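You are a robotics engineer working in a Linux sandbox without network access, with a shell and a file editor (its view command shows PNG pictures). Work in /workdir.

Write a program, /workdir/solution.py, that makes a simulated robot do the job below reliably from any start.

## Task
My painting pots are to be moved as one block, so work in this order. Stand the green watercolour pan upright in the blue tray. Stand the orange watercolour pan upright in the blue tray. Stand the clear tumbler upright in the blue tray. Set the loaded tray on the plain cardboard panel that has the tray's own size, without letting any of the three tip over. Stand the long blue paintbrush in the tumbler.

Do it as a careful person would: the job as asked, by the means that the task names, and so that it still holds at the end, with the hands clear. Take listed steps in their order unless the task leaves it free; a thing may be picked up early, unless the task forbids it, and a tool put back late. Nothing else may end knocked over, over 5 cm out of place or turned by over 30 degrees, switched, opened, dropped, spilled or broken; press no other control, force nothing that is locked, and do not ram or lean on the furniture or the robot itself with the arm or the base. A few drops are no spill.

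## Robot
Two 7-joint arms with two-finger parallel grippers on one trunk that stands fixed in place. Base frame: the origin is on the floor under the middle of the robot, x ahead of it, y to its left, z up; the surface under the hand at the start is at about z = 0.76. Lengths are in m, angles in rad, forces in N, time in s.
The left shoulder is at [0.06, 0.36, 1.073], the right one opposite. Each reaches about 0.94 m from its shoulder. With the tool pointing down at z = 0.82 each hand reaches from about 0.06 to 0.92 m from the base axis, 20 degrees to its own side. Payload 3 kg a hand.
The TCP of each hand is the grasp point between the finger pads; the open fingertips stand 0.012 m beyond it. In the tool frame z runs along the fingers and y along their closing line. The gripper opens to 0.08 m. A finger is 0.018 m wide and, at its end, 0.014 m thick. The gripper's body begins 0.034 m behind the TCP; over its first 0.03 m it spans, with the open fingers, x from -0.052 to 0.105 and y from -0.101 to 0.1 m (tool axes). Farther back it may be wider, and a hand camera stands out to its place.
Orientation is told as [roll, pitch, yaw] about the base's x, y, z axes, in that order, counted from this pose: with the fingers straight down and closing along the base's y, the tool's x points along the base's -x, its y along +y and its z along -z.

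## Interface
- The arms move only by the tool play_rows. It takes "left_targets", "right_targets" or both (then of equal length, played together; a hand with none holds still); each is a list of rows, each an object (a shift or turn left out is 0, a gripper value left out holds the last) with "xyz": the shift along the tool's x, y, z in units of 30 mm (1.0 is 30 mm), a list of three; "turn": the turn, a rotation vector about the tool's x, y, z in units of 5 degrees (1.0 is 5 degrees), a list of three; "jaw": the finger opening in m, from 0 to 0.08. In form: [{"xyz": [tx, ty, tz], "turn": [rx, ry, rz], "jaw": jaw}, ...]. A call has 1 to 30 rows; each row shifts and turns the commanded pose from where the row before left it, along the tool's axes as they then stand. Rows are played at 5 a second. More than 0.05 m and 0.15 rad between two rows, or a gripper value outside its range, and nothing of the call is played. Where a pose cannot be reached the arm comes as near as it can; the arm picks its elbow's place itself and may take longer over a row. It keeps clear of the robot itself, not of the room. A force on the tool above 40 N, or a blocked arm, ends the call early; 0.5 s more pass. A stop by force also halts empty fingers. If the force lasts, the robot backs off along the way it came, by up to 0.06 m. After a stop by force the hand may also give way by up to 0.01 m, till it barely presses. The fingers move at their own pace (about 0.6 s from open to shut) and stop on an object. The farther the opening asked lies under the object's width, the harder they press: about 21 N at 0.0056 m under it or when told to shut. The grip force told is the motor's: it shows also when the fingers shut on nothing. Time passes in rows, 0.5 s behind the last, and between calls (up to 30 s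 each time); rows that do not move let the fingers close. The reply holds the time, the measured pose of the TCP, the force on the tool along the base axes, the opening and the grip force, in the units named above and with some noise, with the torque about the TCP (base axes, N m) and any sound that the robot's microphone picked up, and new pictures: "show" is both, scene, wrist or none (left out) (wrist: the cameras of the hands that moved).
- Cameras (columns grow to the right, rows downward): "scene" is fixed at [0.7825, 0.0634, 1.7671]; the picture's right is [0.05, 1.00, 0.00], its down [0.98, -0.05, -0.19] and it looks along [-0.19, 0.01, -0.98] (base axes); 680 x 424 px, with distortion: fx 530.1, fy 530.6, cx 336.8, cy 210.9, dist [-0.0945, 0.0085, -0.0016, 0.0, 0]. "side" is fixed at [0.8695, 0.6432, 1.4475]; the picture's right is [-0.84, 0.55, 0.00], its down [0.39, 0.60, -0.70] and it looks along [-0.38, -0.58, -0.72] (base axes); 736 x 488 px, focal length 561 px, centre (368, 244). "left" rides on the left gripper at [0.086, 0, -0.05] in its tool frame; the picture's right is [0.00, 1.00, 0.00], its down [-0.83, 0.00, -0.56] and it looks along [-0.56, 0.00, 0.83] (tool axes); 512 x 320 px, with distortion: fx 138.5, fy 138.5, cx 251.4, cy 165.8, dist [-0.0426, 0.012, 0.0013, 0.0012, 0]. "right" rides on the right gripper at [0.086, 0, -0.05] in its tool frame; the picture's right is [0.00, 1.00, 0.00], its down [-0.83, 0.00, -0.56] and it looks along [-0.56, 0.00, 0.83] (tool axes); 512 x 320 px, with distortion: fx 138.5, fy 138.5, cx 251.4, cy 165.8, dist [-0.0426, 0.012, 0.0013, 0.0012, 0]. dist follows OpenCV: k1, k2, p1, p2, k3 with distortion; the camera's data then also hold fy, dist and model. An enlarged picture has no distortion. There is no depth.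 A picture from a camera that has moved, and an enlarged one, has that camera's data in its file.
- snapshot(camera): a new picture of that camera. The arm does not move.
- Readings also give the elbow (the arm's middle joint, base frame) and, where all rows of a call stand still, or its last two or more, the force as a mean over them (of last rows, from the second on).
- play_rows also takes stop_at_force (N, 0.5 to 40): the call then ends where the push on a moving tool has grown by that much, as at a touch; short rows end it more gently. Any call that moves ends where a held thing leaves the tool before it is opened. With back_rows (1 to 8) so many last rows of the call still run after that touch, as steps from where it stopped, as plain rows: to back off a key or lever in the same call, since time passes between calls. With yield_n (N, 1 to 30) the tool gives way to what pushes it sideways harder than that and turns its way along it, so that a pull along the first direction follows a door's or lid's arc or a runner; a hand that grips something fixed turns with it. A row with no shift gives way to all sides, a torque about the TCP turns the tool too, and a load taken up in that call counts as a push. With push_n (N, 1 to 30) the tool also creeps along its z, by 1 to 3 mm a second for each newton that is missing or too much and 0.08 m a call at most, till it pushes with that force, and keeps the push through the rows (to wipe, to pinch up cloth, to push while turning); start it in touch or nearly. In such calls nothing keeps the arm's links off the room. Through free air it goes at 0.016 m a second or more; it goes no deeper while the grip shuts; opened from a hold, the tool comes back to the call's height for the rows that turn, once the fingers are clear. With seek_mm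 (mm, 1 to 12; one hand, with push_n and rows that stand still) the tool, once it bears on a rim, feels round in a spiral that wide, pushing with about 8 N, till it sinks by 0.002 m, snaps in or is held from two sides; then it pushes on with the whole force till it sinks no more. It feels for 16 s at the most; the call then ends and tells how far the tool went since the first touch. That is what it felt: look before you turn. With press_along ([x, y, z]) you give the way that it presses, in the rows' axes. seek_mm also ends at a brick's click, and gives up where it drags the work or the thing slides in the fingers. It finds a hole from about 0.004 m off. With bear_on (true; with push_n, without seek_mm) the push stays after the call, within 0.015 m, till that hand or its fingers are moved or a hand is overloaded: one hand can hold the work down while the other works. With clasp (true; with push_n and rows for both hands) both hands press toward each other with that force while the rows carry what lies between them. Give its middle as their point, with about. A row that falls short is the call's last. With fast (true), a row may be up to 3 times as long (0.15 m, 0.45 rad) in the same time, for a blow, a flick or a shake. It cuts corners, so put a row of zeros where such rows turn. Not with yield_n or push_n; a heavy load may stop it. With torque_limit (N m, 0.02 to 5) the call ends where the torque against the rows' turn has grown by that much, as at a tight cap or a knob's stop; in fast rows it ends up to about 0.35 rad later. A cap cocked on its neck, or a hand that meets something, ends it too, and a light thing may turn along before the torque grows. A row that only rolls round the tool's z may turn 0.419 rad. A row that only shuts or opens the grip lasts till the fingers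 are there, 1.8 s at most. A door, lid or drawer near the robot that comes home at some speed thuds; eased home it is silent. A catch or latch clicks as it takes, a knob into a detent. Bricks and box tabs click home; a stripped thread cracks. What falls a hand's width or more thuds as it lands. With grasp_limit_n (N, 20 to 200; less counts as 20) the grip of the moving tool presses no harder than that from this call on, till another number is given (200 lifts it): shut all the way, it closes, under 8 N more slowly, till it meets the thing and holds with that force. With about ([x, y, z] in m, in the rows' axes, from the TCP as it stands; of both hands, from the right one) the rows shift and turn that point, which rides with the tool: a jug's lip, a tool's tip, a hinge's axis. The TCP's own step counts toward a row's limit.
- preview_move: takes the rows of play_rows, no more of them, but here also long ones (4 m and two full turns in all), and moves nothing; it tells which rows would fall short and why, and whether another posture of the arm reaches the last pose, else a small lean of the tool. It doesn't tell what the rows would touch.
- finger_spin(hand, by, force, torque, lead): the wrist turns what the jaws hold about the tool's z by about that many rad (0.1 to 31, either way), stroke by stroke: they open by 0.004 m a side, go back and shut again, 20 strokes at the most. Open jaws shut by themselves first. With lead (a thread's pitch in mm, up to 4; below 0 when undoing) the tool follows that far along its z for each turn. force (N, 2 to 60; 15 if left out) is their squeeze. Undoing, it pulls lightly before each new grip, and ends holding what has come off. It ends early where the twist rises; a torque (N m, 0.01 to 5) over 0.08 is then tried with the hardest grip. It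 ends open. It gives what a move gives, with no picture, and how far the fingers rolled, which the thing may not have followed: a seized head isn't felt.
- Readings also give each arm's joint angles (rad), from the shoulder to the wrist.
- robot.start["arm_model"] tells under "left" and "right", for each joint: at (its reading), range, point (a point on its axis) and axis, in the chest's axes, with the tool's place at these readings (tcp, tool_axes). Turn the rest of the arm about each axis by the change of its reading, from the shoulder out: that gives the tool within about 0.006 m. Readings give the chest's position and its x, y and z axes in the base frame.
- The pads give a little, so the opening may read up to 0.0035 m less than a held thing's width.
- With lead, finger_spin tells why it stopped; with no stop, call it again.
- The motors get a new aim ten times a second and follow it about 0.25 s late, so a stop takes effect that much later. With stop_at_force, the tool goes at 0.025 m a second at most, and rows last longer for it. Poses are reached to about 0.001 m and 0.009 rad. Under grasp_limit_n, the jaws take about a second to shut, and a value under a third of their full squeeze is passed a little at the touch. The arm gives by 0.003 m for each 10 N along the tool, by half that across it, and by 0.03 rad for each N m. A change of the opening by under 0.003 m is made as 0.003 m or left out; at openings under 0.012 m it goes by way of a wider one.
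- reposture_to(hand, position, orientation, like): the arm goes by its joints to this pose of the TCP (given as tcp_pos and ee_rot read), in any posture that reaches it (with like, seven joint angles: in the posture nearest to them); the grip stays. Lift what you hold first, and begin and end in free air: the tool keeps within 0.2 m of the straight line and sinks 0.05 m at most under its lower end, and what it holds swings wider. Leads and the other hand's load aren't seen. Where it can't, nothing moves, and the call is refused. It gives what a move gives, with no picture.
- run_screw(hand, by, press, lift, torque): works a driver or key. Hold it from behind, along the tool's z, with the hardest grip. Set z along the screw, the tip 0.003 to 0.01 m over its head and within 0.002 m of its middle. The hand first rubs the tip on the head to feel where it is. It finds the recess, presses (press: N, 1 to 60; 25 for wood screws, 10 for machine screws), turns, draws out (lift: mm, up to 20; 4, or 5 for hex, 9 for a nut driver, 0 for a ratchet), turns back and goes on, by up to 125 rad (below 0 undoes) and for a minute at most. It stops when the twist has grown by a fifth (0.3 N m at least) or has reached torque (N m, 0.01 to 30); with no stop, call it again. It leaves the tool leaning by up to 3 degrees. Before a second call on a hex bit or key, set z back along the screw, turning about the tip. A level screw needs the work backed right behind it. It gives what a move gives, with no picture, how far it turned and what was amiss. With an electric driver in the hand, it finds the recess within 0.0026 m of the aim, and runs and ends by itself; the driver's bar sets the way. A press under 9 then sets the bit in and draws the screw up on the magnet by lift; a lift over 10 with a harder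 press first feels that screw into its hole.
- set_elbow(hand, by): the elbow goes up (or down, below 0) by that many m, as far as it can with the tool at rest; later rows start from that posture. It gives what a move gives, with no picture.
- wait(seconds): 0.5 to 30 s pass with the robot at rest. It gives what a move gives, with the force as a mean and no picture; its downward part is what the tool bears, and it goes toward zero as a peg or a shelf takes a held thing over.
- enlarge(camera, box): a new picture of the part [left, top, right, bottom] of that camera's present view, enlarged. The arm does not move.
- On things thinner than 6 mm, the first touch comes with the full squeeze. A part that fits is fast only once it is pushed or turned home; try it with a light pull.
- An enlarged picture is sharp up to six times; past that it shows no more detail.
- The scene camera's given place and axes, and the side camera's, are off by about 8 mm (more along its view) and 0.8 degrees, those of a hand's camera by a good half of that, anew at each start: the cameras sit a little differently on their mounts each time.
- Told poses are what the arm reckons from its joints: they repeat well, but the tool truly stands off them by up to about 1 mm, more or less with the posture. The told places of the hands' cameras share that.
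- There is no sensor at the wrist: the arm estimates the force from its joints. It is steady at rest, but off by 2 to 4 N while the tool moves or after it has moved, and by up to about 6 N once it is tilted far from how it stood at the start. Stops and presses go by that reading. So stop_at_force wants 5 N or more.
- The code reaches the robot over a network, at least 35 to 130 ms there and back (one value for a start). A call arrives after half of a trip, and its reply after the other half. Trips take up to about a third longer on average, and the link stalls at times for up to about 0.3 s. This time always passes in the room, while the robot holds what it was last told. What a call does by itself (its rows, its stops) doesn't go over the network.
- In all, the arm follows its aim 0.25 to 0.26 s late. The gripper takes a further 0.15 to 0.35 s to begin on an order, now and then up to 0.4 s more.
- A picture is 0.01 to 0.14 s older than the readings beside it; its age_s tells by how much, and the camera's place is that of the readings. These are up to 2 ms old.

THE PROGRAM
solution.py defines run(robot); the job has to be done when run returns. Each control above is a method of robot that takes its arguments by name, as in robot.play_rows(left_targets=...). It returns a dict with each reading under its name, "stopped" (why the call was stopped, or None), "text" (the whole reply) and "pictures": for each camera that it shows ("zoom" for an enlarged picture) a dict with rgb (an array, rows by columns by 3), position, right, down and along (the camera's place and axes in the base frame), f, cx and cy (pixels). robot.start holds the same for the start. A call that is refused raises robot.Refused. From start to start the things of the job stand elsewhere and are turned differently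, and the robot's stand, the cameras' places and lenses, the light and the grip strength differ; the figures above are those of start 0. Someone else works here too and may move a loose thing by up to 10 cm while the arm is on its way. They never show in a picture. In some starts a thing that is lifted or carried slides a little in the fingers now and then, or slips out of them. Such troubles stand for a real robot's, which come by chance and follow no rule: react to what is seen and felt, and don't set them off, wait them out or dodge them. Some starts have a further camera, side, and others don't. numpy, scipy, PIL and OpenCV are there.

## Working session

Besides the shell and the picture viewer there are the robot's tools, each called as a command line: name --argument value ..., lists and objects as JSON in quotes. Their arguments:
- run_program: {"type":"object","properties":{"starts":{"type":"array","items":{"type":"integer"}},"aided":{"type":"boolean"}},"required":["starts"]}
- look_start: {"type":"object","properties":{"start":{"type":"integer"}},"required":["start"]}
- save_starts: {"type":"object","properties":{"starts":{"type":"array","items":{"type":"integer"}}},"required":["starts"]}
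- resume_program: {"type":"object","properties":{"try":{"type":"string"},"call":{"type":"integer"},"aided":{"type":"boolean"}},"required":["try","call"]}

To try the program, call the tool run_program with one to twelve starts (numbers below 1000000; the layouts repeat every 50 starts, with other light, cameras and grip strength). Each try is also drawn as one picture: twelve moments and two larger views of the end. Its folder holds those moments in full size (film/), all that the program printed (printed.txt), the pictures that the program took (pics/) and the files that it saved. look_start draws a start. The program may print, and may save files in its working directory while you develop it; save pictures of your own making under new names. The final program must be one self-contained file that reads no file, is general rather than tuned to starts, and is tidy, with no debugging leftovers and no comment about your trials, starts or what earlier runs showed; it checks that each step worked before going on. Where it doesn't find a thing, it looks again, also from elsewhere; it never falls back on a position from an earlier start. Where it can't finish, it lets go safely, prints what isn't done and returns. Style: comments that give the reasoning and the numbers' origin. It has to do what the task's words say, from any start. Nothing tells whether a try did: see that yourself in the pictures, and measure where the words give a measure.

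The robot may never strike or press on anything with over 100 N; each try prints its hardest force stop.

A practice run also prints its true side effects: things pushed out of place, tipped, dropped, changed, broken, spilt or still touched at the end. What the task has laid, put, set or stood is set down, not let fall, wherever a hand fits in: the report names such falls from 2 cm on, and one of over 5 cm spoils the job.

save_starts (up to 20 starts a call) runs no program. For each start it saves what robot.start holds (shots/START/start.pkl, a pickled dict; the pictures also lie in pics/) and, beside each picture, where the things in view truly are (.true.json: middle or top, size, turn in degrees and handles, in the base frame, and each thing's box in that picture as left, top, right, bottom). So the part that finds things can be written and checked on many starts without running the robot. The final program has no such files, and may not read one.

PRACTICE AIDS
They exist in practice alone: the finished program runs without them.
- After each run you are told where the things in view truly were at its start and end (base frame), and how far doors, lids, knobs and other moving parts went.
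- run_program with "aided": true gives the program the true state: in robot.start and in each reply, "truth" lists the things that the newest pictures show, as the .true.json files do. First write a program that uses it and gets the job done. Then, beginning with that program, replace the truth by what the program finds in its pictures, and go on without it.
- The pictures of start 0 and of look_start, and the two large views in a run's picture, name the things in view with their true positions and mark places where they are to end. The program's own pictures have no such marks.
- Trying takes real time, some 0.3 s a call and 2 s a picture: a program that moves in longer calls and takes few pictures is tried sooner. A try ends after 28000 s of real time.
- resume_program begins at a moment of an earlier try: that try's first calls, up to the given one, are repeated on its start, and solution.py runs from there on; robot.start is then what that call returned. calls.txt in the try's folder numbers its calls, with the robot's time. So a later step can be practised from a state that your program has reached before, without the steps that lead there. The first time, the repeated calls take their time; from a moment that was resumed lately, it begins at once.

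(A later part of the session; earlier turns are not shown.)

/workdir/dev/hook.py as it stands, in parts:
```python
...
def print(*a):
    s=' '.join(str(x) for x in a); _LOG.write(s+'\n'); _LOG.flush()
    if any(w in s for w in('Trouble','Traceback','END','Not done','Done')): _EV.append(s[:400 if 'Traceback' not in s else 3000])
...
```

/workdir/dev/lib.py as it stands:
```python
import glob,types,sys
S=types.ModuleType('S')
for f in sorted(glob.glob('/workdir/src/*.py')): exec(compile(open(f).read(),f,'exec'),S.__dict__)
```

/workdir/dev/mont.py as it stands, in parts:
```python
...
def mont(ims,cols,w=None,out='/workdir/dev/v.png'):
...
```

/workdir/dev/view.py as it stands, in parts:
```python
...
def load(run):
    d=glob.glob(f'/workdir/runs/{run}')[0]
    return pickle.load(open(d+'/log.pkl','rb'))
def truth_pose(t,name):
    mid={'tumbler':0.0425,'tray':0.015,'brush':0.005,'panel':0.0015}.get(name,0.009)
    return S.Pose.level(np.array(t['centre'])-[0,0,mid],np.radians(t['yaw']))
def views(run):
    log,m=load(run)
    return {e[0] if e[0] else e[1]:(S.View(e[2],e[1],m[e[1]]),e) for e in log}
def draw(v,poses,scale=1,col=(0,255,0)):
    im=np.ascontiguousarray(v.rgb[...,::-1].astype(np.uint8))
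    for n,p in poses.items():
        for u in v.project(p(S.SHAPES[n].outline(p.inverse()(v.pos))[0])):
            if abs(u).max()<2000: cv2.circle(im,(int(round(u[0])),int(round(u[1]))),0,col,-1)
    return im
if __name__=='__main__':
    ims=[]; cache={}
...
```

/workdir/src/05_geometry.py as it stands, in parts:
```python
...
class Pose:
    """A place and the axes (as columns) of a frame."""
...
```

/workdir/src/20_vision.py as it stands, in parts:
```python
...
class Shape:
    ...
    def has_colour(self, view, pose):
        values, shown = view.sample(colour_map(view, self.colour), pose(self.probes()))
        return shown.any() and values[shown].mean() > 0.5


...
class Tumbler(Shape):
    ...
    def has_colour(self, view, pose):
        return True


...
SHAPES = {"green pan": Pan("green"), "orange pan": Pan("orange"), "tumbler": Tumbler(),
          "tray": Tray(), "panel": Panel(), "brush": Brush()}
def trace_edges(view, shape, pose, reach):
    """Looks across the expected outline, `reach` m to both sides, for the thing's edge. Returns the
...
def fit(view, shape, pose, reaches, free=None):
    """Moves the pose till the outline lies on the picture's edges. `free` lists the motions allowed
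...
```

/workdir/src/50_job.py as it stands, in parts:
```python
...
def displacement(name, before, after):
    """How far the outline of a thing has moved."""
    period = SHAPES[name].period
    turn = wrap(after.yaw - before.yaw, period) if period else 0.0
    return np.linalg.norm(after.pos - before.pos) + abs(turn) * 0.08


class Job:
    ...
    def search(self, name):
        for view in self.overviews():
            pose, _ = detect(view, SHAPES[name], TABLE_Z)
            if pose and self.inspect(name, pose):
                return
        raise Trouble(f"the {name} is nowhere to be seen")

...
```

run_program --starts '[3,4,5,6,7,8,9,10,11,12]' --aided true

```text
start 3: the program ran to its end; ended at 222 s after 157 calls; force stops 0; side effects: none; picture: runs/010_start3/film.png
truly, at the start (base frame, m): green watercolour pan middle [0.676, 0.422, 0.769], turned 1.0 degrees; parts tray top [0.669, 0.19, 0.764], turned 20.0 degrees; orange watercolour pan middle [0.527, 0.479, 0.769], turned 1.0 degrees; tumbler middle [0.672, -0.024, 0.802], turned -147.0 degrees; parts tray middle [0.669, 0.19, 0.775], turned 20.0 degrees; cardboard panel top [0.648, -0.179, 0.763], turned -78.0 degrees; art brush middle [0.557, 0.132, 0.765], turned -88.0 degrees; water glass top [0.672, -0.024, 0.772], turned -147.0 degrees; cardboard panel middle [0.648, -0.179, 0.761], turned -78.0 degrees; cardboard cash card middle [0.8, 0.335, 0.761], turned -95.0 degrees; cardboard strip middle [0.805, 0.44, 0.761], turned -2.0 degrees; cardboard trimming middle [0.778, 0.03, 0.761], turned -82.0 degrees; short craft stick middle [0.855, -0.165, 0.761], turned 0.0 degrees; glue rod middle [0.827, -0.245, 0.763], turned -92.0 degrees; short bamboo peg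 middle [0.85, -0.195, 0.762], turned -8.0 degrees; glue rod middle [0.829, -0.27, 0.763], turned -89.0 degrees
truly, at the end (base frame, m): green watercolour pan middle [0.642, -0.133, 0.776], turned -101.0 degrees; parts tray top [0.648, -0.178, 0.767], turned -78.0 degrees; orange watercolour pan middle [0.626, -0.178, 0.776], turned -101.0 degrees; tumbler middle [0.67, -0.214, 0.809], turned 112.0 degrees; parts tray middle [0.648, -0.178, 0.778], turned -78.0 degrees; cardboard panel top [0.648, -0.179, 0.763], turned -78.0 degrees; art brush middle [0.668, -0.253, 0.873], turned -92.0 degrees; water glass top [0.67, -0.214, 0.779], turned 112.0 degrees
truly, parts that move: springy stick end turns from 0 (shut) to 12 (open) degrees: -0 at the start, -0 to -0 on the way, -0 at the end; note flap turns from 0 (shut) to 140 (open) degrees: -0 at the start, -0 to -0 on the way, -0 at the end; front note roller turns from 0 (shut) to 360 (open) degrees: 0 at the start, 0 to 0 on the way, 0 at the end
END calls 157 pics 72 clock 221.5 cpu 26

start 4: the program ran to its end; ended at 246 s after 155 calls; force stops 0; side effects: none; picture: runs/010_start4/film.png
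truly, at the start (base frame, m): green watercolour pan middle [0.552, 0.403, 0.769], turned 86.0 degrees; parts tray top [0.619, 0.069, 0.764], turned 152.0 degrees; orange watercolour pan middle [0.52, 0.2, 0.769], turned -96.0 degrees; tumbler middle [0.673, -0.113, 0.802], turned 39.0 degrees; parts tray middle [0.619, 0.069, 0.775], turned 152.0 degrees; cardboard panel top [0.566, -0.341, 0.763], turned -66.0 degrees; art brush middle [0.5, 0.0, 0.765], turned -90.0 degrees; water glass top [0.673, -0.113, 0.772], turned 39.0 degrees; cardboard strip middle [0.755, 0.34, 0.761], turned -2.0 degrees; cardboard cash card middle [0.75, 0.235, 0.761], turned -95.0 degrees; card banknote middle [0.755, 0.455, 0.76], turned -86.0 degrees; card banknote middle [0.825, 0.46, 0.76], turned -93.0 degrees; cardboard cash card middle [0.765, 0.125, 0.761], turned -82.0 degrees; front note roller middle [0.894, 0.305, 0.792], turned to 0.0 degrees (shut 0.0, open 360.0); cardboard trimming middle [0.728, -0.07, 0.761], turned -82.0 degrees; cardboard panel middle [0.566, -0.341, 0.761], turned -66.0 degrees
truly, at the end (base frame, m): green watercolour pan middle [0.582, -0.384, 0.776], turned 45.0 degrees; parts tray top [0.566, -0.34, 0.767], turned 114.0 degrees; orange watercolour pan middle [0.588, -0.337, 0.776], turned -131.0 degrees; tumbler middle [0.54, -0.311, 0.809], turned -3.0 degrees; parts tray middle [0.566, -0.34, 0.778], turned 114.0 degrees; cardboard panel top [0.566, -0.341, 0.763], turned -66.0 degrees; art brush middle [0.54, -0.349, 0.873], turned -89.0 degrees; water glass top [0.54, -0.311, 0.779], turned -3.0 degrees; cardboard panel middle [0.566, -0.341, 0.761], turned -66.0 degrees
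truly, parts that move: front note roller turns from 0 (shut) to 360 (open) degrees: 0 at the start, 0 to 0 on the way, 0 at the end; confirm push button slides from 0 (shut) to 2 (open) mm: -0 at the start, -0 to -0 on the way, -0 at the end; springy stick end turns from 0 (shut) to 12 (open) degrees: -0 at the start, -0 to -0 on the way, -0 at the end
END calls 155 pics 72 clock 245.9 cpu 27

start 5: the program ran to its end; ended at 240 s after 155 calls; force stops 0; side effects: none; picture: runs/010_start5/film.png
truly, at the start (base frame, m): green watercolour pan middle [0.759, 0.135, 0.769], turned 1.0 degrees; parts tray top [0.74, 0.05, 0.764], turned 0.0 degrees; orange watercolour pan middle [0.614, 0.356, 0.769], turned 95.0 degrees; tumbler middle [0.735, -0.32, 0.802], turned -5.0 degrees; parts tray middle [0.74, 0.05, 0.775], turned 0.0 degrees; cardboard panel top [0.667, -0.463, 0.763], turned 25.0 degrees; art brush middle [0.599, -0.019, 0.765], turned -70.0 degrees; water glass top [0.735, -0.32, 0.772], turned -5.0 degrees; cardboard panel middle [0.667, -0.463, 0.761], turned 25.0 degrees; cardboard cash card middle [0.85, 0.235, 0.761], turned -95.0 degrees; cardboard cash card middle [0.865, 0.125, 0.761], turned -82.0 degrees; cardboard strip middle [0.855, 0.34, 0.761], turned -2.0 degrees; cardboard trimming middle [0.835, 0.005, 0.761], turned -102.0 degrees; cardboard trimming middle [0.87, 0.035, 0.761], turned -55.0 degrees; blank cardboard key middle [0.932, 0.098, 0.761], turned -98.0 degrees; cardboard trimming middle [0.828, -0.07, 0.761], turned -82.0 degrees
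truly, at the end (base frame, m): green watercolour pan middle [0.665, -0.444, 0.776], turned -153.0 degrees; parts tray top [0.667, -0.465, 0.767], turned -155.0 degrees; orange watercolour pan middle [0.71, -0.45, 0.776], turned -56.0 degrees; tumbler middle [0.638, -0.493, 0.809], turned 176.0 degrees; parts tray middle [0.667, -0.465, 0.778], turned -155.0 degrees; cardboard panel top [0.667, -0.463, 0.763], turned 25.0 degrees; art brush middle [0.646, -0.53, 0.873], turned -76.0 degrees; water glass top [0.638, -0.493, 0.779], turned 176.0 degrees; cardboard panel middle [0.667, -0.463, 0.761], turned 25.0 degrees
truly, parts that move: springy stick end turns from 0 (shut) to 12 (open) degrees: -0 at the start, -0 to -0 on the way, -0 at the end; glue gun switch slides from 0 (shut) to 7 (open) mm: -0 at the start, -0 to -0 on the way, -0 at the end
END calls 155 pics 71 clock 239.4 cpu 27

start 6: the program ran to its end; ended at 236 s after 160 calls; force stops 0; side effects: none; picture: runs/010_start6/film.png
truly, at the start (base frame, m): green watercolour pan middle [0.629, 0.383, 0.769], turned -96.0 degrees; parts tray top [0.692, 0.128, 0.764], turned 109.0 degrees; orange watercolour pan middle [0.51, 0.282, 0.769], turned 93.0 degrees; tumbler middle [0.635, -0.022, 0.802], turned 12.0 degrees; parts tray middle [0.692, 0.128, 0.775], turned 109.0 degrees; cardboard panel top [0.567, -0.302, 0.763], turned -114.0 degrees; art brush middle [0.523, 0.095, 0.765], turned -111.0 degrees; water glass top [0.635, -0.022, 0.772], turned 12.0 degrees; cardboard strip middle [0.805, 0.39, 0.761], turned -2.0 degrees; cardboard panel middle [0.567, -0.302, 0.761], turned -114.0 degrees; cardboard cash card middle [0.8, 0.285, 0.761], turned -95.0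 degrees; card banknote middle [0.805, 0.505, 0.76], turned -86.0 degrees; cardboard trimming middle [0.778, -0.02, 0.761], turned -82.0 degrees; cardboard trimming middle [0.785, 0.055, 0.761], turned -102.0 degrees; cardboard cash card middle [0.815, 0.175, 0.761], turned -82.0 degrees; card banknote middle [0.875, 0.51, 0.76], turned -93.0 degrees
truly, at the end (base frame, m): green watercolour pan middle [0.548, -0.291, 0.776], turned 41.0 degrees; parts tray top [0.565, -0.305, 0.767], turned -114.0 degrees; orange watercolour pan middle [0.587, -0.264, 0.776], turned -118.0 degrees; tumbler middle [0.56, -0.344, 0.809], turned 150.0 degrees; parts tray middle [0.565, -0.305, 0.778], turned -114.0 degrees; cardboard panel top [0.567, -0.302, 0.763], turned -114.0 degrees; art brush middle [0.549, -0.381, 0.873], turned -106.0 degrees; water glass top [0.56, -0.344, 0.779], turned 150.0 degrees; cardboard panel middle [0.567, -0.302, 0.761], turned -114.0 degrees
truly, parts that move: front note roller turns from 0 (shut) to 360 (open) degrees: 0 at the start, 0 to 0 on the way, 0 at the end; springy stick end turns from 0 (shut) to 12 (open) degrees: -0 at the start, -0 to -0 on the way, -0 at the end; note flap turns from 0 (shut) to 140 (open) degrees: -0 at the start, -0 to -0 on the way, -0 at the end; glue gun switch slides from 0 (shut) to 7 (open) mm: -0 at the start, -0 to -0 on the way, -0 at the end
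END calls 160 pics 80 clock 236.1 cpu 31

start 7: the program ran to its end; ended at 265 s after 187 calls; force stops 0; side effects: none; picture: runs/010_start7/film.png
truly, at the start (base frame, m): green watercolour pan middle [0.693, 0.298, 0.769], turned 101.0 degrees; parts tray top [0.544, 0.147, 0.764], turned 14.0 degrees; orange watercolour pan middle [0.53, 0.33, 0.769], turned -90.0 degrees; tumbler middle [0.632, -0.164, 0.802], turned -179.0 degrees; parts tray middle [0.544, 0.147, 0.775], turned 14.0 degrees; cardboard panel top [0.611, -0.326, 0.763], turned -175.0 degrees; art brush middle [0.48, -0.072, 0.765], turned -63.0 degrees; water glass top [0.632, -0.164, 0.772], turned -179.0 degrees; cardboard cash card middle [0.765, 0.225, 0.761], turned -82.0 degrees; cardboard cash card middle [0.75, 0.335, 0.761], turned -95.0 degrees; cardboard panel middle [0.611, -0.326, 0.761], turned -175.0 degrees; short craft stick middle [0.805, -0.165, 0.761], turned 0.0 degrees; cardboard trimming middle [0.735, 0.105, 0.761], turned -102.0 degrees; cardboard trimming middle [0.77, 0.135, 0.761], turned -55.0 degrees; glue rod middle [0.777, -0.245, 0.763], turned -92.0 degrees; short bamboo peg middle [0.8, -0.195, 0.762], turned -8.0 degrees
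truly, at the end (base frame, m): green watercolour pan middle [0.657, -0.325, 0.776], turned -92.0 degrees; parts tray top [0.611, -0.326, 0.767], turned -175.0 degrees; orange watercolour pan middle [0.615, -0.303, 0.776], turned 82.0 degrees; tumbler middle [0.575, -0.34, 0.809], turned -5.0 degrees; parts tray middle [0.611, -0.326, 0.778], turned -175.0 degrees; cardboard panel top [0.611, -0.326, 0.763], turned -175.0 degrees; art brush middle [0.596, -0.372, 0.873], turned -56.0 degrees; water glass top [0.575, -0.34, 0.779], turned -5.0 degrees; cardboard panel middle [0.611, -0.326, 0.761], turned -175.0 degrees
truly, parts that move: confirm push button slides from 0 (shut) to 2 (open) mm: -0 at the start, -0 to -0 on the way, -0 at the end; springy stick end turns from 0 (shut) to 12 (open) degrees: -0 at the start, -0 to -0 on the way, -0 at the end; front note roller turns from 0 (shut) to 360 (open) degrees: 0 at the start, 0 to 0 on the way, 0 at the end; glue gun trigger slides from 0 (shut) to 9 (open) mm: -0 at the start, -0 to -0 on the way, -0 at the end; glue gun switch slides from 0 (shut) to 7 (open) mm: -0 at the start, -0 to -0 on the way, -0 at the end
Trouble: slid (truth)
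END calls 187 pics 89 clock 264.5 cpu 31

start 8: the program ran to its end; ended at 229 s after 160 calls; force stops 0; side effects: none; picture: runs/010_start8/film.png
truly, at the start (base frame, m): green watercolour pan middle [0.69, 0.189, 0.769], turned -177.0 degrees; parts tray top [0.597, 0.068, 0.764], turned 75.0 degrees; orange watercolour pan middle [0.572, 0.366, 0.769], turned 3.0 degrees; tumbler middle [0.678, -0.098, 0.802], turned -100.0 degrees; parts tray middle [0.597, 0.068, 0.775], turned 75.0 degrees; cardboard panel top [0.56, -0.518, 0.763], turned -26.0 degrees; art brush middle [0.5, 0.0, 0.765], turned -90.0 degrees; water glass top [0.678, -0.098, 0.772], turned -100.0 degrees; cardboard trimming middle [0.728, -0.07, 0.761], turned -82.0 degrees; cardboard cash card middle [0.75, 0.235, 0.761], turned -95.0 degrees; short craft stick middle [0.805, -0.265, 0.761], turned 0.0 degrees; cardboard strip middle [0.755, 0.34, 0.761], turned -2.0 degrees; cardboard panel middle [0.56, -0.518, 0.761], turned -26.0 degrees; glue rod middle [0.777, -0.345, 0.763], turned -92.0 degrees; short bamboo peg middle [0.8, -0.295, 0.762], turned -8.0 degrees; cardboard trimming middle [0.735, 0.005, 0.761], turned -102.0 degrees
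truly, at the end (base frame, m): green watercolour pan middle [0.603, -0.534, 0.776], turned -91.0 degrees; parts tray top [0.559, -0.518, 0.767], turned 154.0 degrees; orange watercolour pan middle [0.557, -0.541, 0.776], turned 86.0 degrees; tumbler middle [0.53, -0.49, 0.809], turned -18.0 degrees; parts tray middle [0.559, -0.518, 0.778], turned 154.0 degrees; cardboard panel top [0.56, -0.518, 0.763], turned -26.0 degrees; art brush middle [0.527, -0.528, 0.873], turned -95.0 degrees; water glass top [0.53, -0.49, 0.779], turned -18.0 degrees; cardboard panel middle [0.56, -0.518, 0.761], turned -26.0 degrees
truly, parts that move: front note roller turns from 0 (shut) to 360 (open) degrees: 0 at the start, 0 to 0 on the way, 0 at the end; confirm push button slides from 0 (shut) to 2 (open) mm: -0 at the start, -0 to -0 on the way, -0 at the end; springy stick end turns from 0 (shut) to 12 (open) degrees: -0 at the start, -0 to -0 on the way, -0 at the end; glue gun switch slides from 0 (shut) to 7 (open) mm: -0 at the start, -0 to -0 on the way, -0 at the end
END calls 160 pics 77 clock 229.4 cpu 31

start 9: the program ran to its end; ended at 334 s after 240 calls; force stops 0; side effects: none; picture: runs/010_start9/film.png
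truly, at the start (base frame, m): green watercolour pan middle [0.582, 0.517, 0.769], turned -93.0 degrees; parts tray top [0.686, 0.187, 0.764], turned 124.0 degrees; orange watercolour pan middle [0.689, 0.414, 0.769], turned 92.0 degrees; tumbler middle [0.747, -0.049, 0.802], turned -123.0 degrees; parts tray middle [0.686, 0.187, 0.775], turned 124.0 degrees; cardboard panel top [0.688, -0.287, 0.763], turned 96.0 degrees; art brush middle [0.547, -0.054, 0.765], turned 60.0 degrees; water glass top [0.747, -0.049, 0.772], turned -123.0 degrees; cardboard cash card middle [0.8, 0.335, 0.761], turned -95.0 degrees; cardboard strip middle [0.805, 0.44, 0.761], turned -2.0 degrees; cardboard cash card middle [0.815, 0.225, 0.761], turned -82.0 degrees; card banknote middle [0.805, 0.555, 0.76], turned -86.0 degrees; cardboard trimming middle [0.785, 0.105, 0.761], turned -102.0 degrees; cardboard trimming middle [0.82, 0.135, 0.761], turned -55.0 degrees
truly, at the end (base frame, m): green watercolour pan middle [0.69, -0.333, 0.776], turned -117.0 degrees; parts tray top [0.689, -0.288, 0.767], turned 96.0 degrees; orange watercolour pan middle [0.711, -0.29, 0.776], turned 67.0 degrees; tumbler middle [0.673, -0.252, 0.809], turned 177.0 degrees; parts tray middle [0.689, -0.288, 0.778], turned 96.0 degrees; cardboard panel top [0.688, -0.287, 0.763], turned 96.0 degrees; art brush middle [0.711, -0.255, 0.873], turned -4.0 degrees; water glass top [0.673, -0.252, 0.779], turned 177.0 degrees
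truly, parts that move: springy stick end turns from 0 (shut) to 12 (open) degrees: -0 at the start, -0 to -0 on the way, -0 at the end; note flap turns from 0 (shut) to 140 (open) degrees: -0 at the start, -0 to -0 on the way, -0 at the end; front note roller turns from 0 (shut) to 360 (open) degrees: 0 at the start, 0 to 0 on the way, 0 at the end; glue gun trigger slides from 0 (shut) to 9 (open) mm: -0 at the start, -0 to -0 on the way, -0 at the end
Trouble: the brush doesn't stay in one place
Trouble: the brush doesn't stay in one place
Trouble: the brush doesn't stay in one place
END calls 240 pics 99 clock 334.0 cpu 31

start 10: the program ran to its end; ended at 228 s after 154 calls; force stops 0; side effects: none; picture: runs/010_start10/film.png
truly, at the start (base frame, m): green watercolour pan middle [0.667, 0.186, 0.769], turned 171.0 degrees; parts tray top [0.644, -0.009, 0.764], turned -78.0 degrees; orange watercolour pan middle [0.58, 0.23, 0.769], turned -90.0 degrees; tumbler middle [0.726, -0.155, 0.802], turned -103.0 degrees; parts tray middle [0.644, -0.009, 0.775], turned -78.0 degrees; cardboard panel top [0.595, -0.451, 0.763], turned 111.0 degrees; art brush middle [0.628, 0.118, 0.765], turned 13.0 degrees; water glass top [0.726, -0.155, 0.772], turned -103.0 degrees; cardboard panel middle [0.595, -0.451, 0.761], turned 111.0 degrees; cardboard trimming middle [0.778, -0.07, 0.761], turned -82.0 degrees; short craft stick middle [0.855, -0.265, 0.761], turned 0.0 degrees; glue rod middle [0.827, -0.345, 0.763], turned -92.0 degrees; short bamboo peg middle [0.85, -0.295, 0.762], turned -8.0 degrees; glue rod middle [0.829, -0.37, 0.763], turned -89.0 degrees; springy stick end middle [0.869, -0.265, 0.761], turned to -0.0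 degrees (shut 0.0, open 12.0); cardboard trimming middle [0.785, 0.005, 0.761], turned -102.0 degrees
truly, at the end (base frame, m): green watercolour pan middle [0.609, -0.497, 0.776], turned 174.0 degrees; parts tray top [0.596, -0.451, 0.767], turned -70.0 degrees; orange watercolour pan middle [0.617, -0.45, 0.776], turned -88.0 degrees; tumbler middle [0.572, -0.419, 0.809], turned -104.0 degrees; parts tray middle [0.596, -0.451, 0.778], turned -70.0 degrees; cardboard panel top [0.595, -0.451, 0.763], turned 111.0 degrees; art brush middle [0.598, -0.447, 0.873], turned -46.0 degrees; water glass top [0.572, -0.419, 0.779], turned -104.0 degrees; cardboard panel middle [0.595, -0.451, 0.761], turned 111.0 degrees
truly, parts that move: springy stick end turns from 0 (shut) to 12 (open) degrees: -0 at the start, -0 to -0 on the way, -0 at the end; front note roller turns from 0 (shut) to 360 (open) degrees: 0 at the start, 0 to 0 on the way, 0 at the end; glue gun switch slides from 0 (shut) to 7 (open) mm: -0 at the start, -0 to -0 on the way, -0 at the end; glue gun trigger slides from 0 (shut) to 9 (open) mm: -0 at the start, -0 to -0 on the way, -0 at the end
END calls 154 pics 72 clock 228.2 cpu 30

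start 11: the program ran to its end; ended at 343 s after 208 calls; force stops 0; side effects: none; picture: runs/010_start11/film.png
truly, at the start (base frame, m): green watercolour pan middle [0.533, 0.369, 0.769], turned -86.0 degrees; parts tray top [0.603, 0.115, 0.764], turned -173.0 degrees; orange watercolour pan middle [0.58, 0.253, 0.769], turned -88.0 degrees; tumbler middle [0.482, -0.135, 0.802], turned 137.0 degrees; parts tray middle [0.603, 0.115, 0.775], turned -173.0 degrees; cardboard panel top [0.594, -0.411, 0.763], turned -22.0 degrees; art brush middle [0.568, -0.037, 0.765], turned 11.0 degrees; water glass top [0.482, -0.135, 0.772], turned 137.0 degrees; short craft stick middle [0.805, -0.215, 0.761], turned 0.0 degrees; short bamboo peg middle [0.8, -0.245, 0.762], turned -8.0 degrees; glue rod middle [0.777, -0.295, 0.763], turned -92.0 degrees; springy stick end middle [0.819, -0.215, 0.761], turned to -0.0 degrees (shut 0.0, open 12.0); glue rod middle [0.779, -0.32, 0.763], turned -89.0 degrees; cardboard trimming middle [0.728, -0.02, 0.761], turned -82.0 degrees; confirm key middle [0.84, -0.071, 0.761], turned -61.0 degrees; steel nut middle [0.895, -0.208, 0.763], turned -81.0 degrees
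truly, at the end (base frame, m): green watercolour pan middle [0.63, -0.445, 0.776], turned 70.0 degrees; parts tray top [0.585, -0.431, 0.767], turned -12.0 degrees; orange watercolour pan middle [0.596, -0.412, 0.776], turned 69.0 degrees; tumbler middle [0.547, -0.441, 0.809], turned -72.0 degrees; parts tray middle [0.585, -0.431, 0.778], turned -12.0 degrees; cardboard panel top [0.594, -0.411, 0.763], turned -22.0 degrees; art brush middle [0.64, -0.324, 0.764], turned 15.0 degrees; water glass top [0.547, -0.441, 0.779], turned -72.0 degrees; cardboard panel middle [0.594, -0.411, 0.761], turned -22.0 degrees
truly, parts that move: springy stick end turns from 0 (shut) to 12 (open) degrees: -0 at the start, -0 to -0 on the way, -0 at the end; front note roller turns from 0 (shut) to 360 (open) degrees: 0 at the start, 0 to 0 on the way, 0 at the end; confirm push button slides from 0 (shut) to 2 (open) mm: -0 at the start, -0 to -0 on the way, -0 at the end; glue gun trigger slides from 0 (shut) to 9 (open) mm: -0 at the start, -0 to -0 on the way, -0 at the end; glue gun switch slides from 0 (shut) to 7 (open) mm: -0 at the start, -0 to -0 on the way, -0 at the end
Trouble: slid (truth)
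Trouble: the right hand didn't get where it was sent (stopped in row 8 (right hand): the force on the tool cha
END calls 208 pics 92 clock 342.6 cpu 32

start 12: the program ran to its end; ended at 252 s after 173 calls; force stops 0; side effects: none; picture: runs/010_start12/film.png
truly, at the start (base frame, m): green watercolour pan middle [0.688, 0.344, 0.769], turned 90.0 degrees; parts tray top [0.676, 0.084, 0.764], turned 1.0 degrees; orange watercolour pan middle [0.593, 0.376, 0.769], turned 83.0 degrees; tumbler middle [0.62, -0.147, 0.802], turned -53.0 degrees; parts tray middle [0.676, 0.084, 0.775], turned 1.0 degrees; cardboard panel top [0.708, -0.469, 0.763], turned -136.0 degrees; art brush middle [0.567, 0.071, 0.765], turned 94.0 degrees; water glass top [0.62, -0.147, 0.772], turned -53.0 degrees
truly, at the end (base frame, m): green watercolour pan middle [0.744, -0.439, 0.776], turned -45.0 degrees; parts tray top [0.709, -0.468, 0.767], turned -136.0 degrees; orange watercolour pan middle [0.698, -0.449, 0.776], turned -53.0 degrees; tumbler middle [0.689, -0.504, 0.809], turned 171.0 degrees; parts tray middle [0.709, -0.468, 0.778], turned -136.0 degrees; cardboard panel top [0.708, -0.469, 0.763], turned -136.0 degrees; art brush middle [0.689, -0.465, 0.873], turned 90.0 degrees; water glass top [0.689, -0.504, 0.779], turned 171.0 degrees; cardboard panel middle [0.708, -0.469, 0.761], turned -136.0 degrees
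truly, parts that move: springy stick end turns from 0 (shut) to 12 (open) degrees: -0 at the start, -0 to -0 on the way, -0 at the end; front note roller turns from 0 (shut) to 360 (open) degrees: 0 at the start, 0 to 0 on the way, 0 at the end; glue gun trigger slides from 0 (shut) to 9 (open) mm: -0 at the start, -0 to -0 on the way, -0 at the end; glue gun switch slides from 0 (shut) to 7 (open) mm: -0 at the start, -0 to -0 on the way, -0 at the end
Trouble: the right hand didn't get where it was sent (stopped in row 12 (right hand): the held thing left the 
END calls 173 pics 79 clock 252.4 cpu 26
```

```bash
cd /workdir; for s in 3 4 5 6 7 8 9 10 11 12; do echo "== $s"; grep -E "SLID|STOPPED|Trouble|WRONG|SOUND|preview" runs/010_start$s/dev.txt | grep -v "SLID brush .* tilt 3$" | cut -c1-230 | awk '!s[$2$3$4$5$6]++' | head -14; grep -c MISS runs/010_start$s/dev.txt; done; python3 - <<'E'
import glob,re,numpy as np
for f in sorted(glob.glob('/workdir/runs/010_*/dev.txt')):
    for l in open(f):
        m=re.search(r'truth (.*): \[(.*)\] (\S+) -> \[(.*)\] (\S+) tilt',l)
        if m:
            a,b=eval(m[2]),eval(m[4])
            if np.hypot(a[0]-b[0],a[1]-b[1])>0.02 and abs(a[2]-b[2])<0.002: print(f[14:26],l.strip())
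E
```

```text
== 3
      [134] WRONG brush by 0.0061
4
== 4
1
== 5
3
== 6
      [151] SLID brush [-0.6  1.5 -2.8] tilt 0
0
== 7
      [156] SLID brush [ 0.3 -1.3 -5.3] tilt 11
Trouble: slid (truth)
4
== 8
      [94] t=146.1 STOPPED: stopped in row 3 (right hand): the force on the tool changed by as much as was asked; the commanded pose now lies on the row's line, as far along as the tool got {'right_tcp_pos': [0.6182, 0.1011, 0.830
      [145] SLID brush [-0.  -1.8 -0. ] tilt 4
      [147] SLID brush [-0.1 -1.9 -0.5] tilt 4
3
== 9
      [127] WRONG brush by 0.0078
      [132] WRONG brush by 0.0071
      [137] WRONG brush by 0.0075
      [143] WRONG brush by 0.0079
      [155] WRONG brush by 0.0076
Trouble: the brush doesn't stay in one place
      [157] WRONG brush by 0.0105
      [159] WRONG brush by 0.0140
      [162] WRONG brush by 0.0067
      [164] WRONG brush by 0.0142
      [167] WRONG brush by 0.0064
      [169] WRONG brush by 0.0136
      [175] WRONG brush by 0.0130
      [178] WRONG brush by 0.0066
2
== 10
2
== 11
      [136] WRONG brush by 0.0084
      [139] SLID brush [-4.3 -1.3 -0. ] tilt 1
      [141] SLID brush [-4.3 -0.2 -0.8] tilt 0
      [143] SLID brush [ 0.7 -1.3 -6.3] tilt 9
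Trouble: slid (truth)
      [162] SLID brush [-0.8 -0.3 -0. ] tilt 4
      [164] SLID brush [-1.6 -0.5  0.2] tilt 4
      [171] t=274.7 STOPPED: stopped in row 8 (right hand): the force on the tool changed by as much as was asked; the commanded pose now lies on the row's line, as far along as the tool got {'right_tcp_pos': [0.588, -0.3864, 0.90
Trouble: the right hand didn't get where it was sent (stopped in row 8 (right hand): the force on the tool changed by as much as was asked; the commanded pose now lies on the row's line, as far along as the tool got)
      [186] WRONG brush by 0.0267
6
== 12
      [141] t=200.7 STOPPED: stopped in row 12 (right hand): the held thing left the tool; the commanded pose is now the measured one {'right_tcp_pos': [0.6045, -0.0878, 0.8354], 'right_wrist_force': [2.3, -0.1, -2.8], 'right_fing
Trouble: the right hand didn't get where it was sent (stopped in row 12 (right hand): the held thing left the tool; the commanded pose is now the measured one)
      [159] SLID brush [ 0.9 -0.9 -0. ] tilt 4
5
010_start10/ [67] truth tumbler: [0.726, -0.155, 0.802] -103.0 -> [0.665, -0.181, 0.802] -106.0 tilt 0
010_start11/ [143] truth tumbler: [0.554, -0.406, 0.809] -77.0 -> [0.547, -0.442, 0.81] -73.0 tilt 4
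010_start4/d [43] truth orange pan: [0.52, 0.2, 0.769] -96.0 -> [0.597, 0.226, 0.769] -90.0 tilt 0
010_start5/d [42] truth orange pan: [0.614, 0.356, 0.769] 95.0 -> [0.67, 0.387, 0.769] 99.0 tilt 0
010_start6/d [51] truth orange pan: [0.51, 0.282, 0.769] 93.0 -> [0.565, 0.263, 0.769] 104.0 tilt 0
010_start7/d [25] truth green pan: [0.693, 0.298, 0.769] 101.0 -> [0.686, 0.351, 0.769] 95.0 tilt 0
010_start8/d [21] truth green pan: [0.69, 0.189, 0.769] -177.0 -> [0.647, 0.25, 0.769] -173.0 tilt 0
```

```bash
cd /workdir && sed -n '/Now standing the brush/,$p' runs/010_start11/dev.txt | cut -c1-200 | head -48; echo; sed -n '/Now standing the brush/,$p' runs/010_start7/dev.txt | cut -c1-200 | head -18; echo;  sed -n '/Now standing the brush/,$p' runs/010_start12/dev.txt | cut -c1-200 | head -18; python3 dev/view.py 3 010_start11:141,143,144,145 010_start9:157,159
```

```text
Now standing the brush in the tumbler
   [133] t=197.3 look right brush True err [4.3 1.3] -0.4deg
      [136] WRONG brush by 0.0084
      [139] held brush: centre in tool [-32.7   0.3   8.7] yaw 11.0 tilt 1 z [0.76, 0.77]
      [139] SLID brush [-4.3 -1.3 -0. ] tilt 1
      [141] held brush: centre in tool [-32.5  -0.7   9.5] yaw 10.0 tilt 1 z [0.783, 0.796]
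      [141] SLID brush [-4.3 -0.2 -0.8] tilt 0
   [141] t=206.5 follow at [ 0.6   -0.031  0.799] gap 0.0081
   [141] t=206.5 take brush right cost 0.2 yaw 3.33,-0.00->2.36,1.05 gap 0.0081
      [143] truth green pan: [0.636, -0.431, 0.776] 60.0 -> [0.63, -0.444, 0.778] 69.0 tilt 4
      [143] truth orange pan: [0.609, -0.393, 0.776] 59.0 -> [0.597, -0.411, 0.779] 68.0 tilt 4
      [143] truth tumbler: [0.554, -0.406, 0.809] -77.0 -> [0.547, -0.442, 0.81] -73.0 tilt 4
      [143] truth tray: [0.595, -0.41, 0.778] -22.0 -> [0.586, -0.431, 0.78] -12.0 tilt 4
      [143] held brush: centre in tool [-33.    0.3  13.1] yaw -45.0 tilt 69 z [0.846, 1.06]
      [143] SLID brush [ 0.7 -1.3 -6.3] tilt 9
Trouble: slid (truth)
      [144] held brush: centre in tool [-33.    0.3  13.1] yaw -45.0 tilt 69 z [0.846, 1.06]
      [145] held brush: centre in tool [-33.    0.3  13.1] yaw -45.0 tilt 69 z [0.846, 1.06]
   [149] t=232.2 release 
      [153] truth green pan: [0.63, -0.444, 0.778] 69.0 -> [0.63, -0.444, 0.776] 69.0 tilt 0
      [153] truth orange pan: [0.597, -0.411, 0.779] 68.0 -> [0.597, -0.41, 0.776] 68.0 tilt 0
      [153] truth tumbler: [0.547, -0.442, 0.81] -73.0 -> [0.548, -0.438, 0.809] -73.0 tilt 0
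      [153] truth tray: [0.586, -0.431, 0.78] -12.0 -> [0.586, -0.43, 0.778] -12.0 tilt 0
      [153] truth brush: [0.594, -0.447, 0.953] -45.0 -> [0.568, -0.038, 0.765] 11.0 tilt 0
   [153] t=245.5 look left brush True err [2.  0.1] -0.1deg
Now standing the brush in the tumbler
   [156] t=254.7 look right brush True err [0.8 1.3] -0.0deg
      [159] MISS brush reach 0.015
      [162] held brush: centre in tool [ 5.3 -0.1  8.6] yaw 11.0 tilt 4 z [0.76, 0.77]
      [162] SLID brush [-0.8 -0.3 -0. ] tilt 4
      [164] held brush: centre in tool [ 6.1 -0.1  8.4] yaw 11.0 tilt 4 z [0.785, 0.796]
      [164] SLID brush [-1.6 -0.5  0.2] tilt 4
   [164] t=263.7 follow at [ 0.574 -0.036  0.799] gap 0.0072
   [164] t=263.7 take brush right cost 1.3 yaw 0.19,-0.00->0.52,-1.05 gap 0.0072
      [167] held brush: centre in tool [ 4.9 -0.1  8.3] yaw 31.0 tilt 60 z [0.86, 1.06]
   [167] t=269.9 follow at [ 0.599 -0.38   0.968] gap 0.0072
      [169] held brush: centre in tool [5.3 0.2 8. ] yaw 31.0 tilt 60 z [0.867, 1.067]
      [170] held brush: centre in tool [5.3 0.2 8. ] yaw 31.0 tilt 60 z [0.867, 1.067]
      [171] t=274.7 STOPPED: stopped in row 8 (right hand): the force on the tool changed by as much as was asked; the commanded pose now lies on the row's line, as far along as the tool got {'right_t
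Trouble: the right hand didn't get where it was sent (stopped in row 8 (right hand): the force on the tool changed by as much as was asked; the commanded pose now lies on the row's line, as far along 
      [172] held brush: centre in tool [4.7 0.1 8.2] yaw 29.0 tilt 61 z [0.799, 1.0]
      [173] held brush: centre in tool [4.7 0.1 8.2] yaw 29.0 tilt 61 z [0.799, 1.0]
   [177] t=290.1 release 
      [180] truth brush: [0.592, -0.384, 0.9] 29.0 -> [0.568, -0.036, 0.765] 11.0 tilt 0
   [180] t=298.9 look left brush True err [ 2.  -0.1] 0.1deg
Now standing the brush in the tumbler
   [183] t=308.0 look right brush True err [1.6 0.8] 0.1deg
      [186] WRONG brush by 0.0267

Now standing the brush in the tumbler
   [148] t=201.0 look right brush True err [-0.3  1.1] 0.4deg
      [151] MISS brush reach 0.015
      [154] held brush: centre in tool [-27.3   0.2   8.3] yaw -63.0 tilt 2 z [0.76, 0.77]
      [156] held brush: centre in tool [-27.2   0.3  13.6] yaw -62.0 tilt 12 z [0.757, 0.812]
      [156] SLID brush [ 0.3 -1.3 -5.3] tilt 11
Trouble: slid (truth)
      [157] held brush: centre in tool [-27.2   0.3  13.6] yaw -62.0 tilt 12 z [0.757, 0.812]
      [158] held brush: centre in tool [-27.2   0.3  13.6] yaw -62.0 tilt 12 z [0.757, 0.812]
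   [161] t=215.1 release 
      [164] truth brush: [0.48, -0.072, 0.785] -62.0 -> [0.48, -0.072, 0.765] -62.0 tilt 0
   [164] t=224.8 look left brush True err [ 0. -1.] 0.3deg
Now standing the brush in the tumbler
   [167] t=235.1 look right brush True err [-0.1  1.3] -0.1deg
      [173] held brush: centre in tool [-3.8 -0.7  8.4] yaw -62.0 tilt 2 z [0.76, 0.77]
      [175] held brush: centre in tool [-4.  -0.8  8.6] yaw -62.0 tilt 2 z [0.784, 0.796]
   [175] t=244.0 follow at [ 0.482 -0.075  0.799] gap 0.0073
   [175] t=244.0 take brush right cost 2.6 yaw 2.06,-0.00->2.09,1.05 gap 0.0073

Now standing the brush in the tumbler
   [132] t=188.8 look right brush True err [0.1 0.1] 0.0deg
      [138] held brush: centre in tool [ 5.3 -0.9  8.9] yaw 94.0 tilt 2 z [0.76, 0.77]
      [140] held brush: centre in tool [ 6.2 -0.2  9.1] yaw 94.0 tilt 2 z [0.785, 0.795]
   [140] t=197.5 follow at [0.567 0.076 0.799] gap 0.0073
   [140] t=197.5 take brush right cost 1.1 yaw 1.64,-0.00->1.57,-1.05 gap 0.0073
      [141] t=200.7 STOPPED: stopped in row 12 (right hand): the held thing left the tool; the commanded pose is now the measured one {'right_tcp_pos': [0.6045, -0.0878, 0.8354], 'right_wrist_force': 
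Trouble: the right hand didn't get where it was sent (stopped in row 12 (right hand): the held thing left the tool; the commanded pose is now the measured one)
      [142] held brush: centre in tool [-16.2   5.9  79.9] yaw 93.0 tilt 0 z [0.76, 0.77]
      [143] held brush: centre in tool [-16.2   5.9  79.9] yaw 93.0 tilt 0 z [0.76, 0.77]
   [145] t=203.7 release 
   [150] t=213.2 look left brush True err [-0.4  1.9] -0.3deg
Now standing the brush in the tumbler
   [153] t=222.9 look right brush True err [0.1 0.9] 0.0deg
      [159] held brush: centre in tool [ 5.7 -1.   9.5] yaw 93.0 tilt 4 z [0.76, 0.77]
      [159] SLID brush [ 0.9 -0.9 -0. ] tilt 4
      [161] held brush: centre in tool [ 5.5 -1.1  9.4] yaw 93.0 tilt 4 z [0.784, 0.794]
      [161] SLID brush [ 1.1 -0.6  0.1] tilt 3
```

View /workdir/dev/v.png

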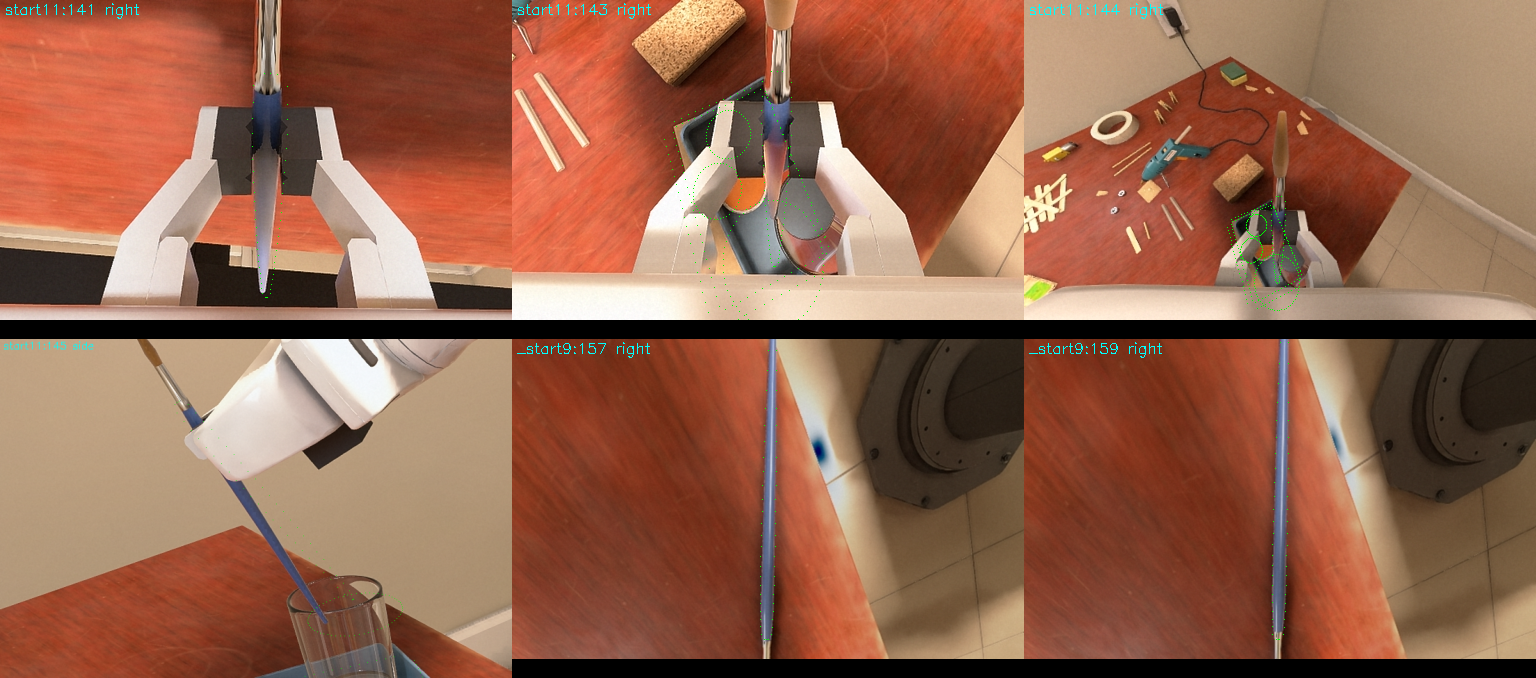

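```bash
cd /workdir && cat > dev/t8.py <<'E'
# replay of sight calls with the fit started at the true pose: shares per kind
import sys; sys.path.insert(0,'dev')
from view import *; import os
def cases(pat,names=None):
    for d in sorted(glob.glob('runs/'+pat)):
        if not os.path.exists(d+'/sights.pkl'): continue
        V=views(d[5:])
        for n,name,pos,axes,reach in pickle.load(open(d+'/sights.pkl','rb')):
            if names and name not in names: continue
            v,e=V[n]; t=e[3].get(name)
            if t and t['tilt']<6 and np.abs(np.array(t['centre'][:2])-pos[:2]).max()<reach:
                yield d[5:],n,name,v,e,S.Pose(pos,axes),reach,truth_pose(t,name)
if __name__=='__main__':
    names=sys.argv[2].split(','); out=[]
    for d,n,name,v,e,pose,reach,t in cases(sys.argv[1],names):
        if np.linalg.norm(v.pos-t.pos)>0.3: continue
        sh=S.SHAPES[name]; f,share=S.fit(v,sh,t,S.FINE)
        out.append((share,sh.has_colour(v,f),d,n,S.displacement(name,t,f),v,f,name,reach))
    out.sort(key=lambda o:o[0]-(not o[1])*0.3)
    print(len(out),'quantiles',np.round(np.quantile([o[0] for o in out],[0,.05,.1,.25,.5]),2),'err',np.round(np.quantile([o[4]*1000 for o in out],[.5,.9,.97,1]),1))
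    ims=[]
    for o in out[:9]:
        im=draw(o[5],{})
        loc,found,ac,clear=S.trace_edges(o[5],S.SHAPES[o[7]],o[6],0.002)
        for u,c in zip(found,clear):
            if abs(u).max()<2000: cv2.circle(im,(int(u[0]),int(u[1])),1,(0,255,0) if c else (255,0,255),-1)
        cv2.putText(im,f'{o[2][-7:]}:{o[3]} {o[0]:.2f} {o[1]} {o[4]*1000:.1f} r{o[8]}',(4,14),0,0.5,(255,255,0),1); ims.append(im)
    mont(ims,3,512)
E
python3 dev/t8.py '010_*' tray
```

```text
74 quantiles [0.29 0.42 0.47 0.65 0.82] err [ 1.4  2.5  2.9 11.2]
```

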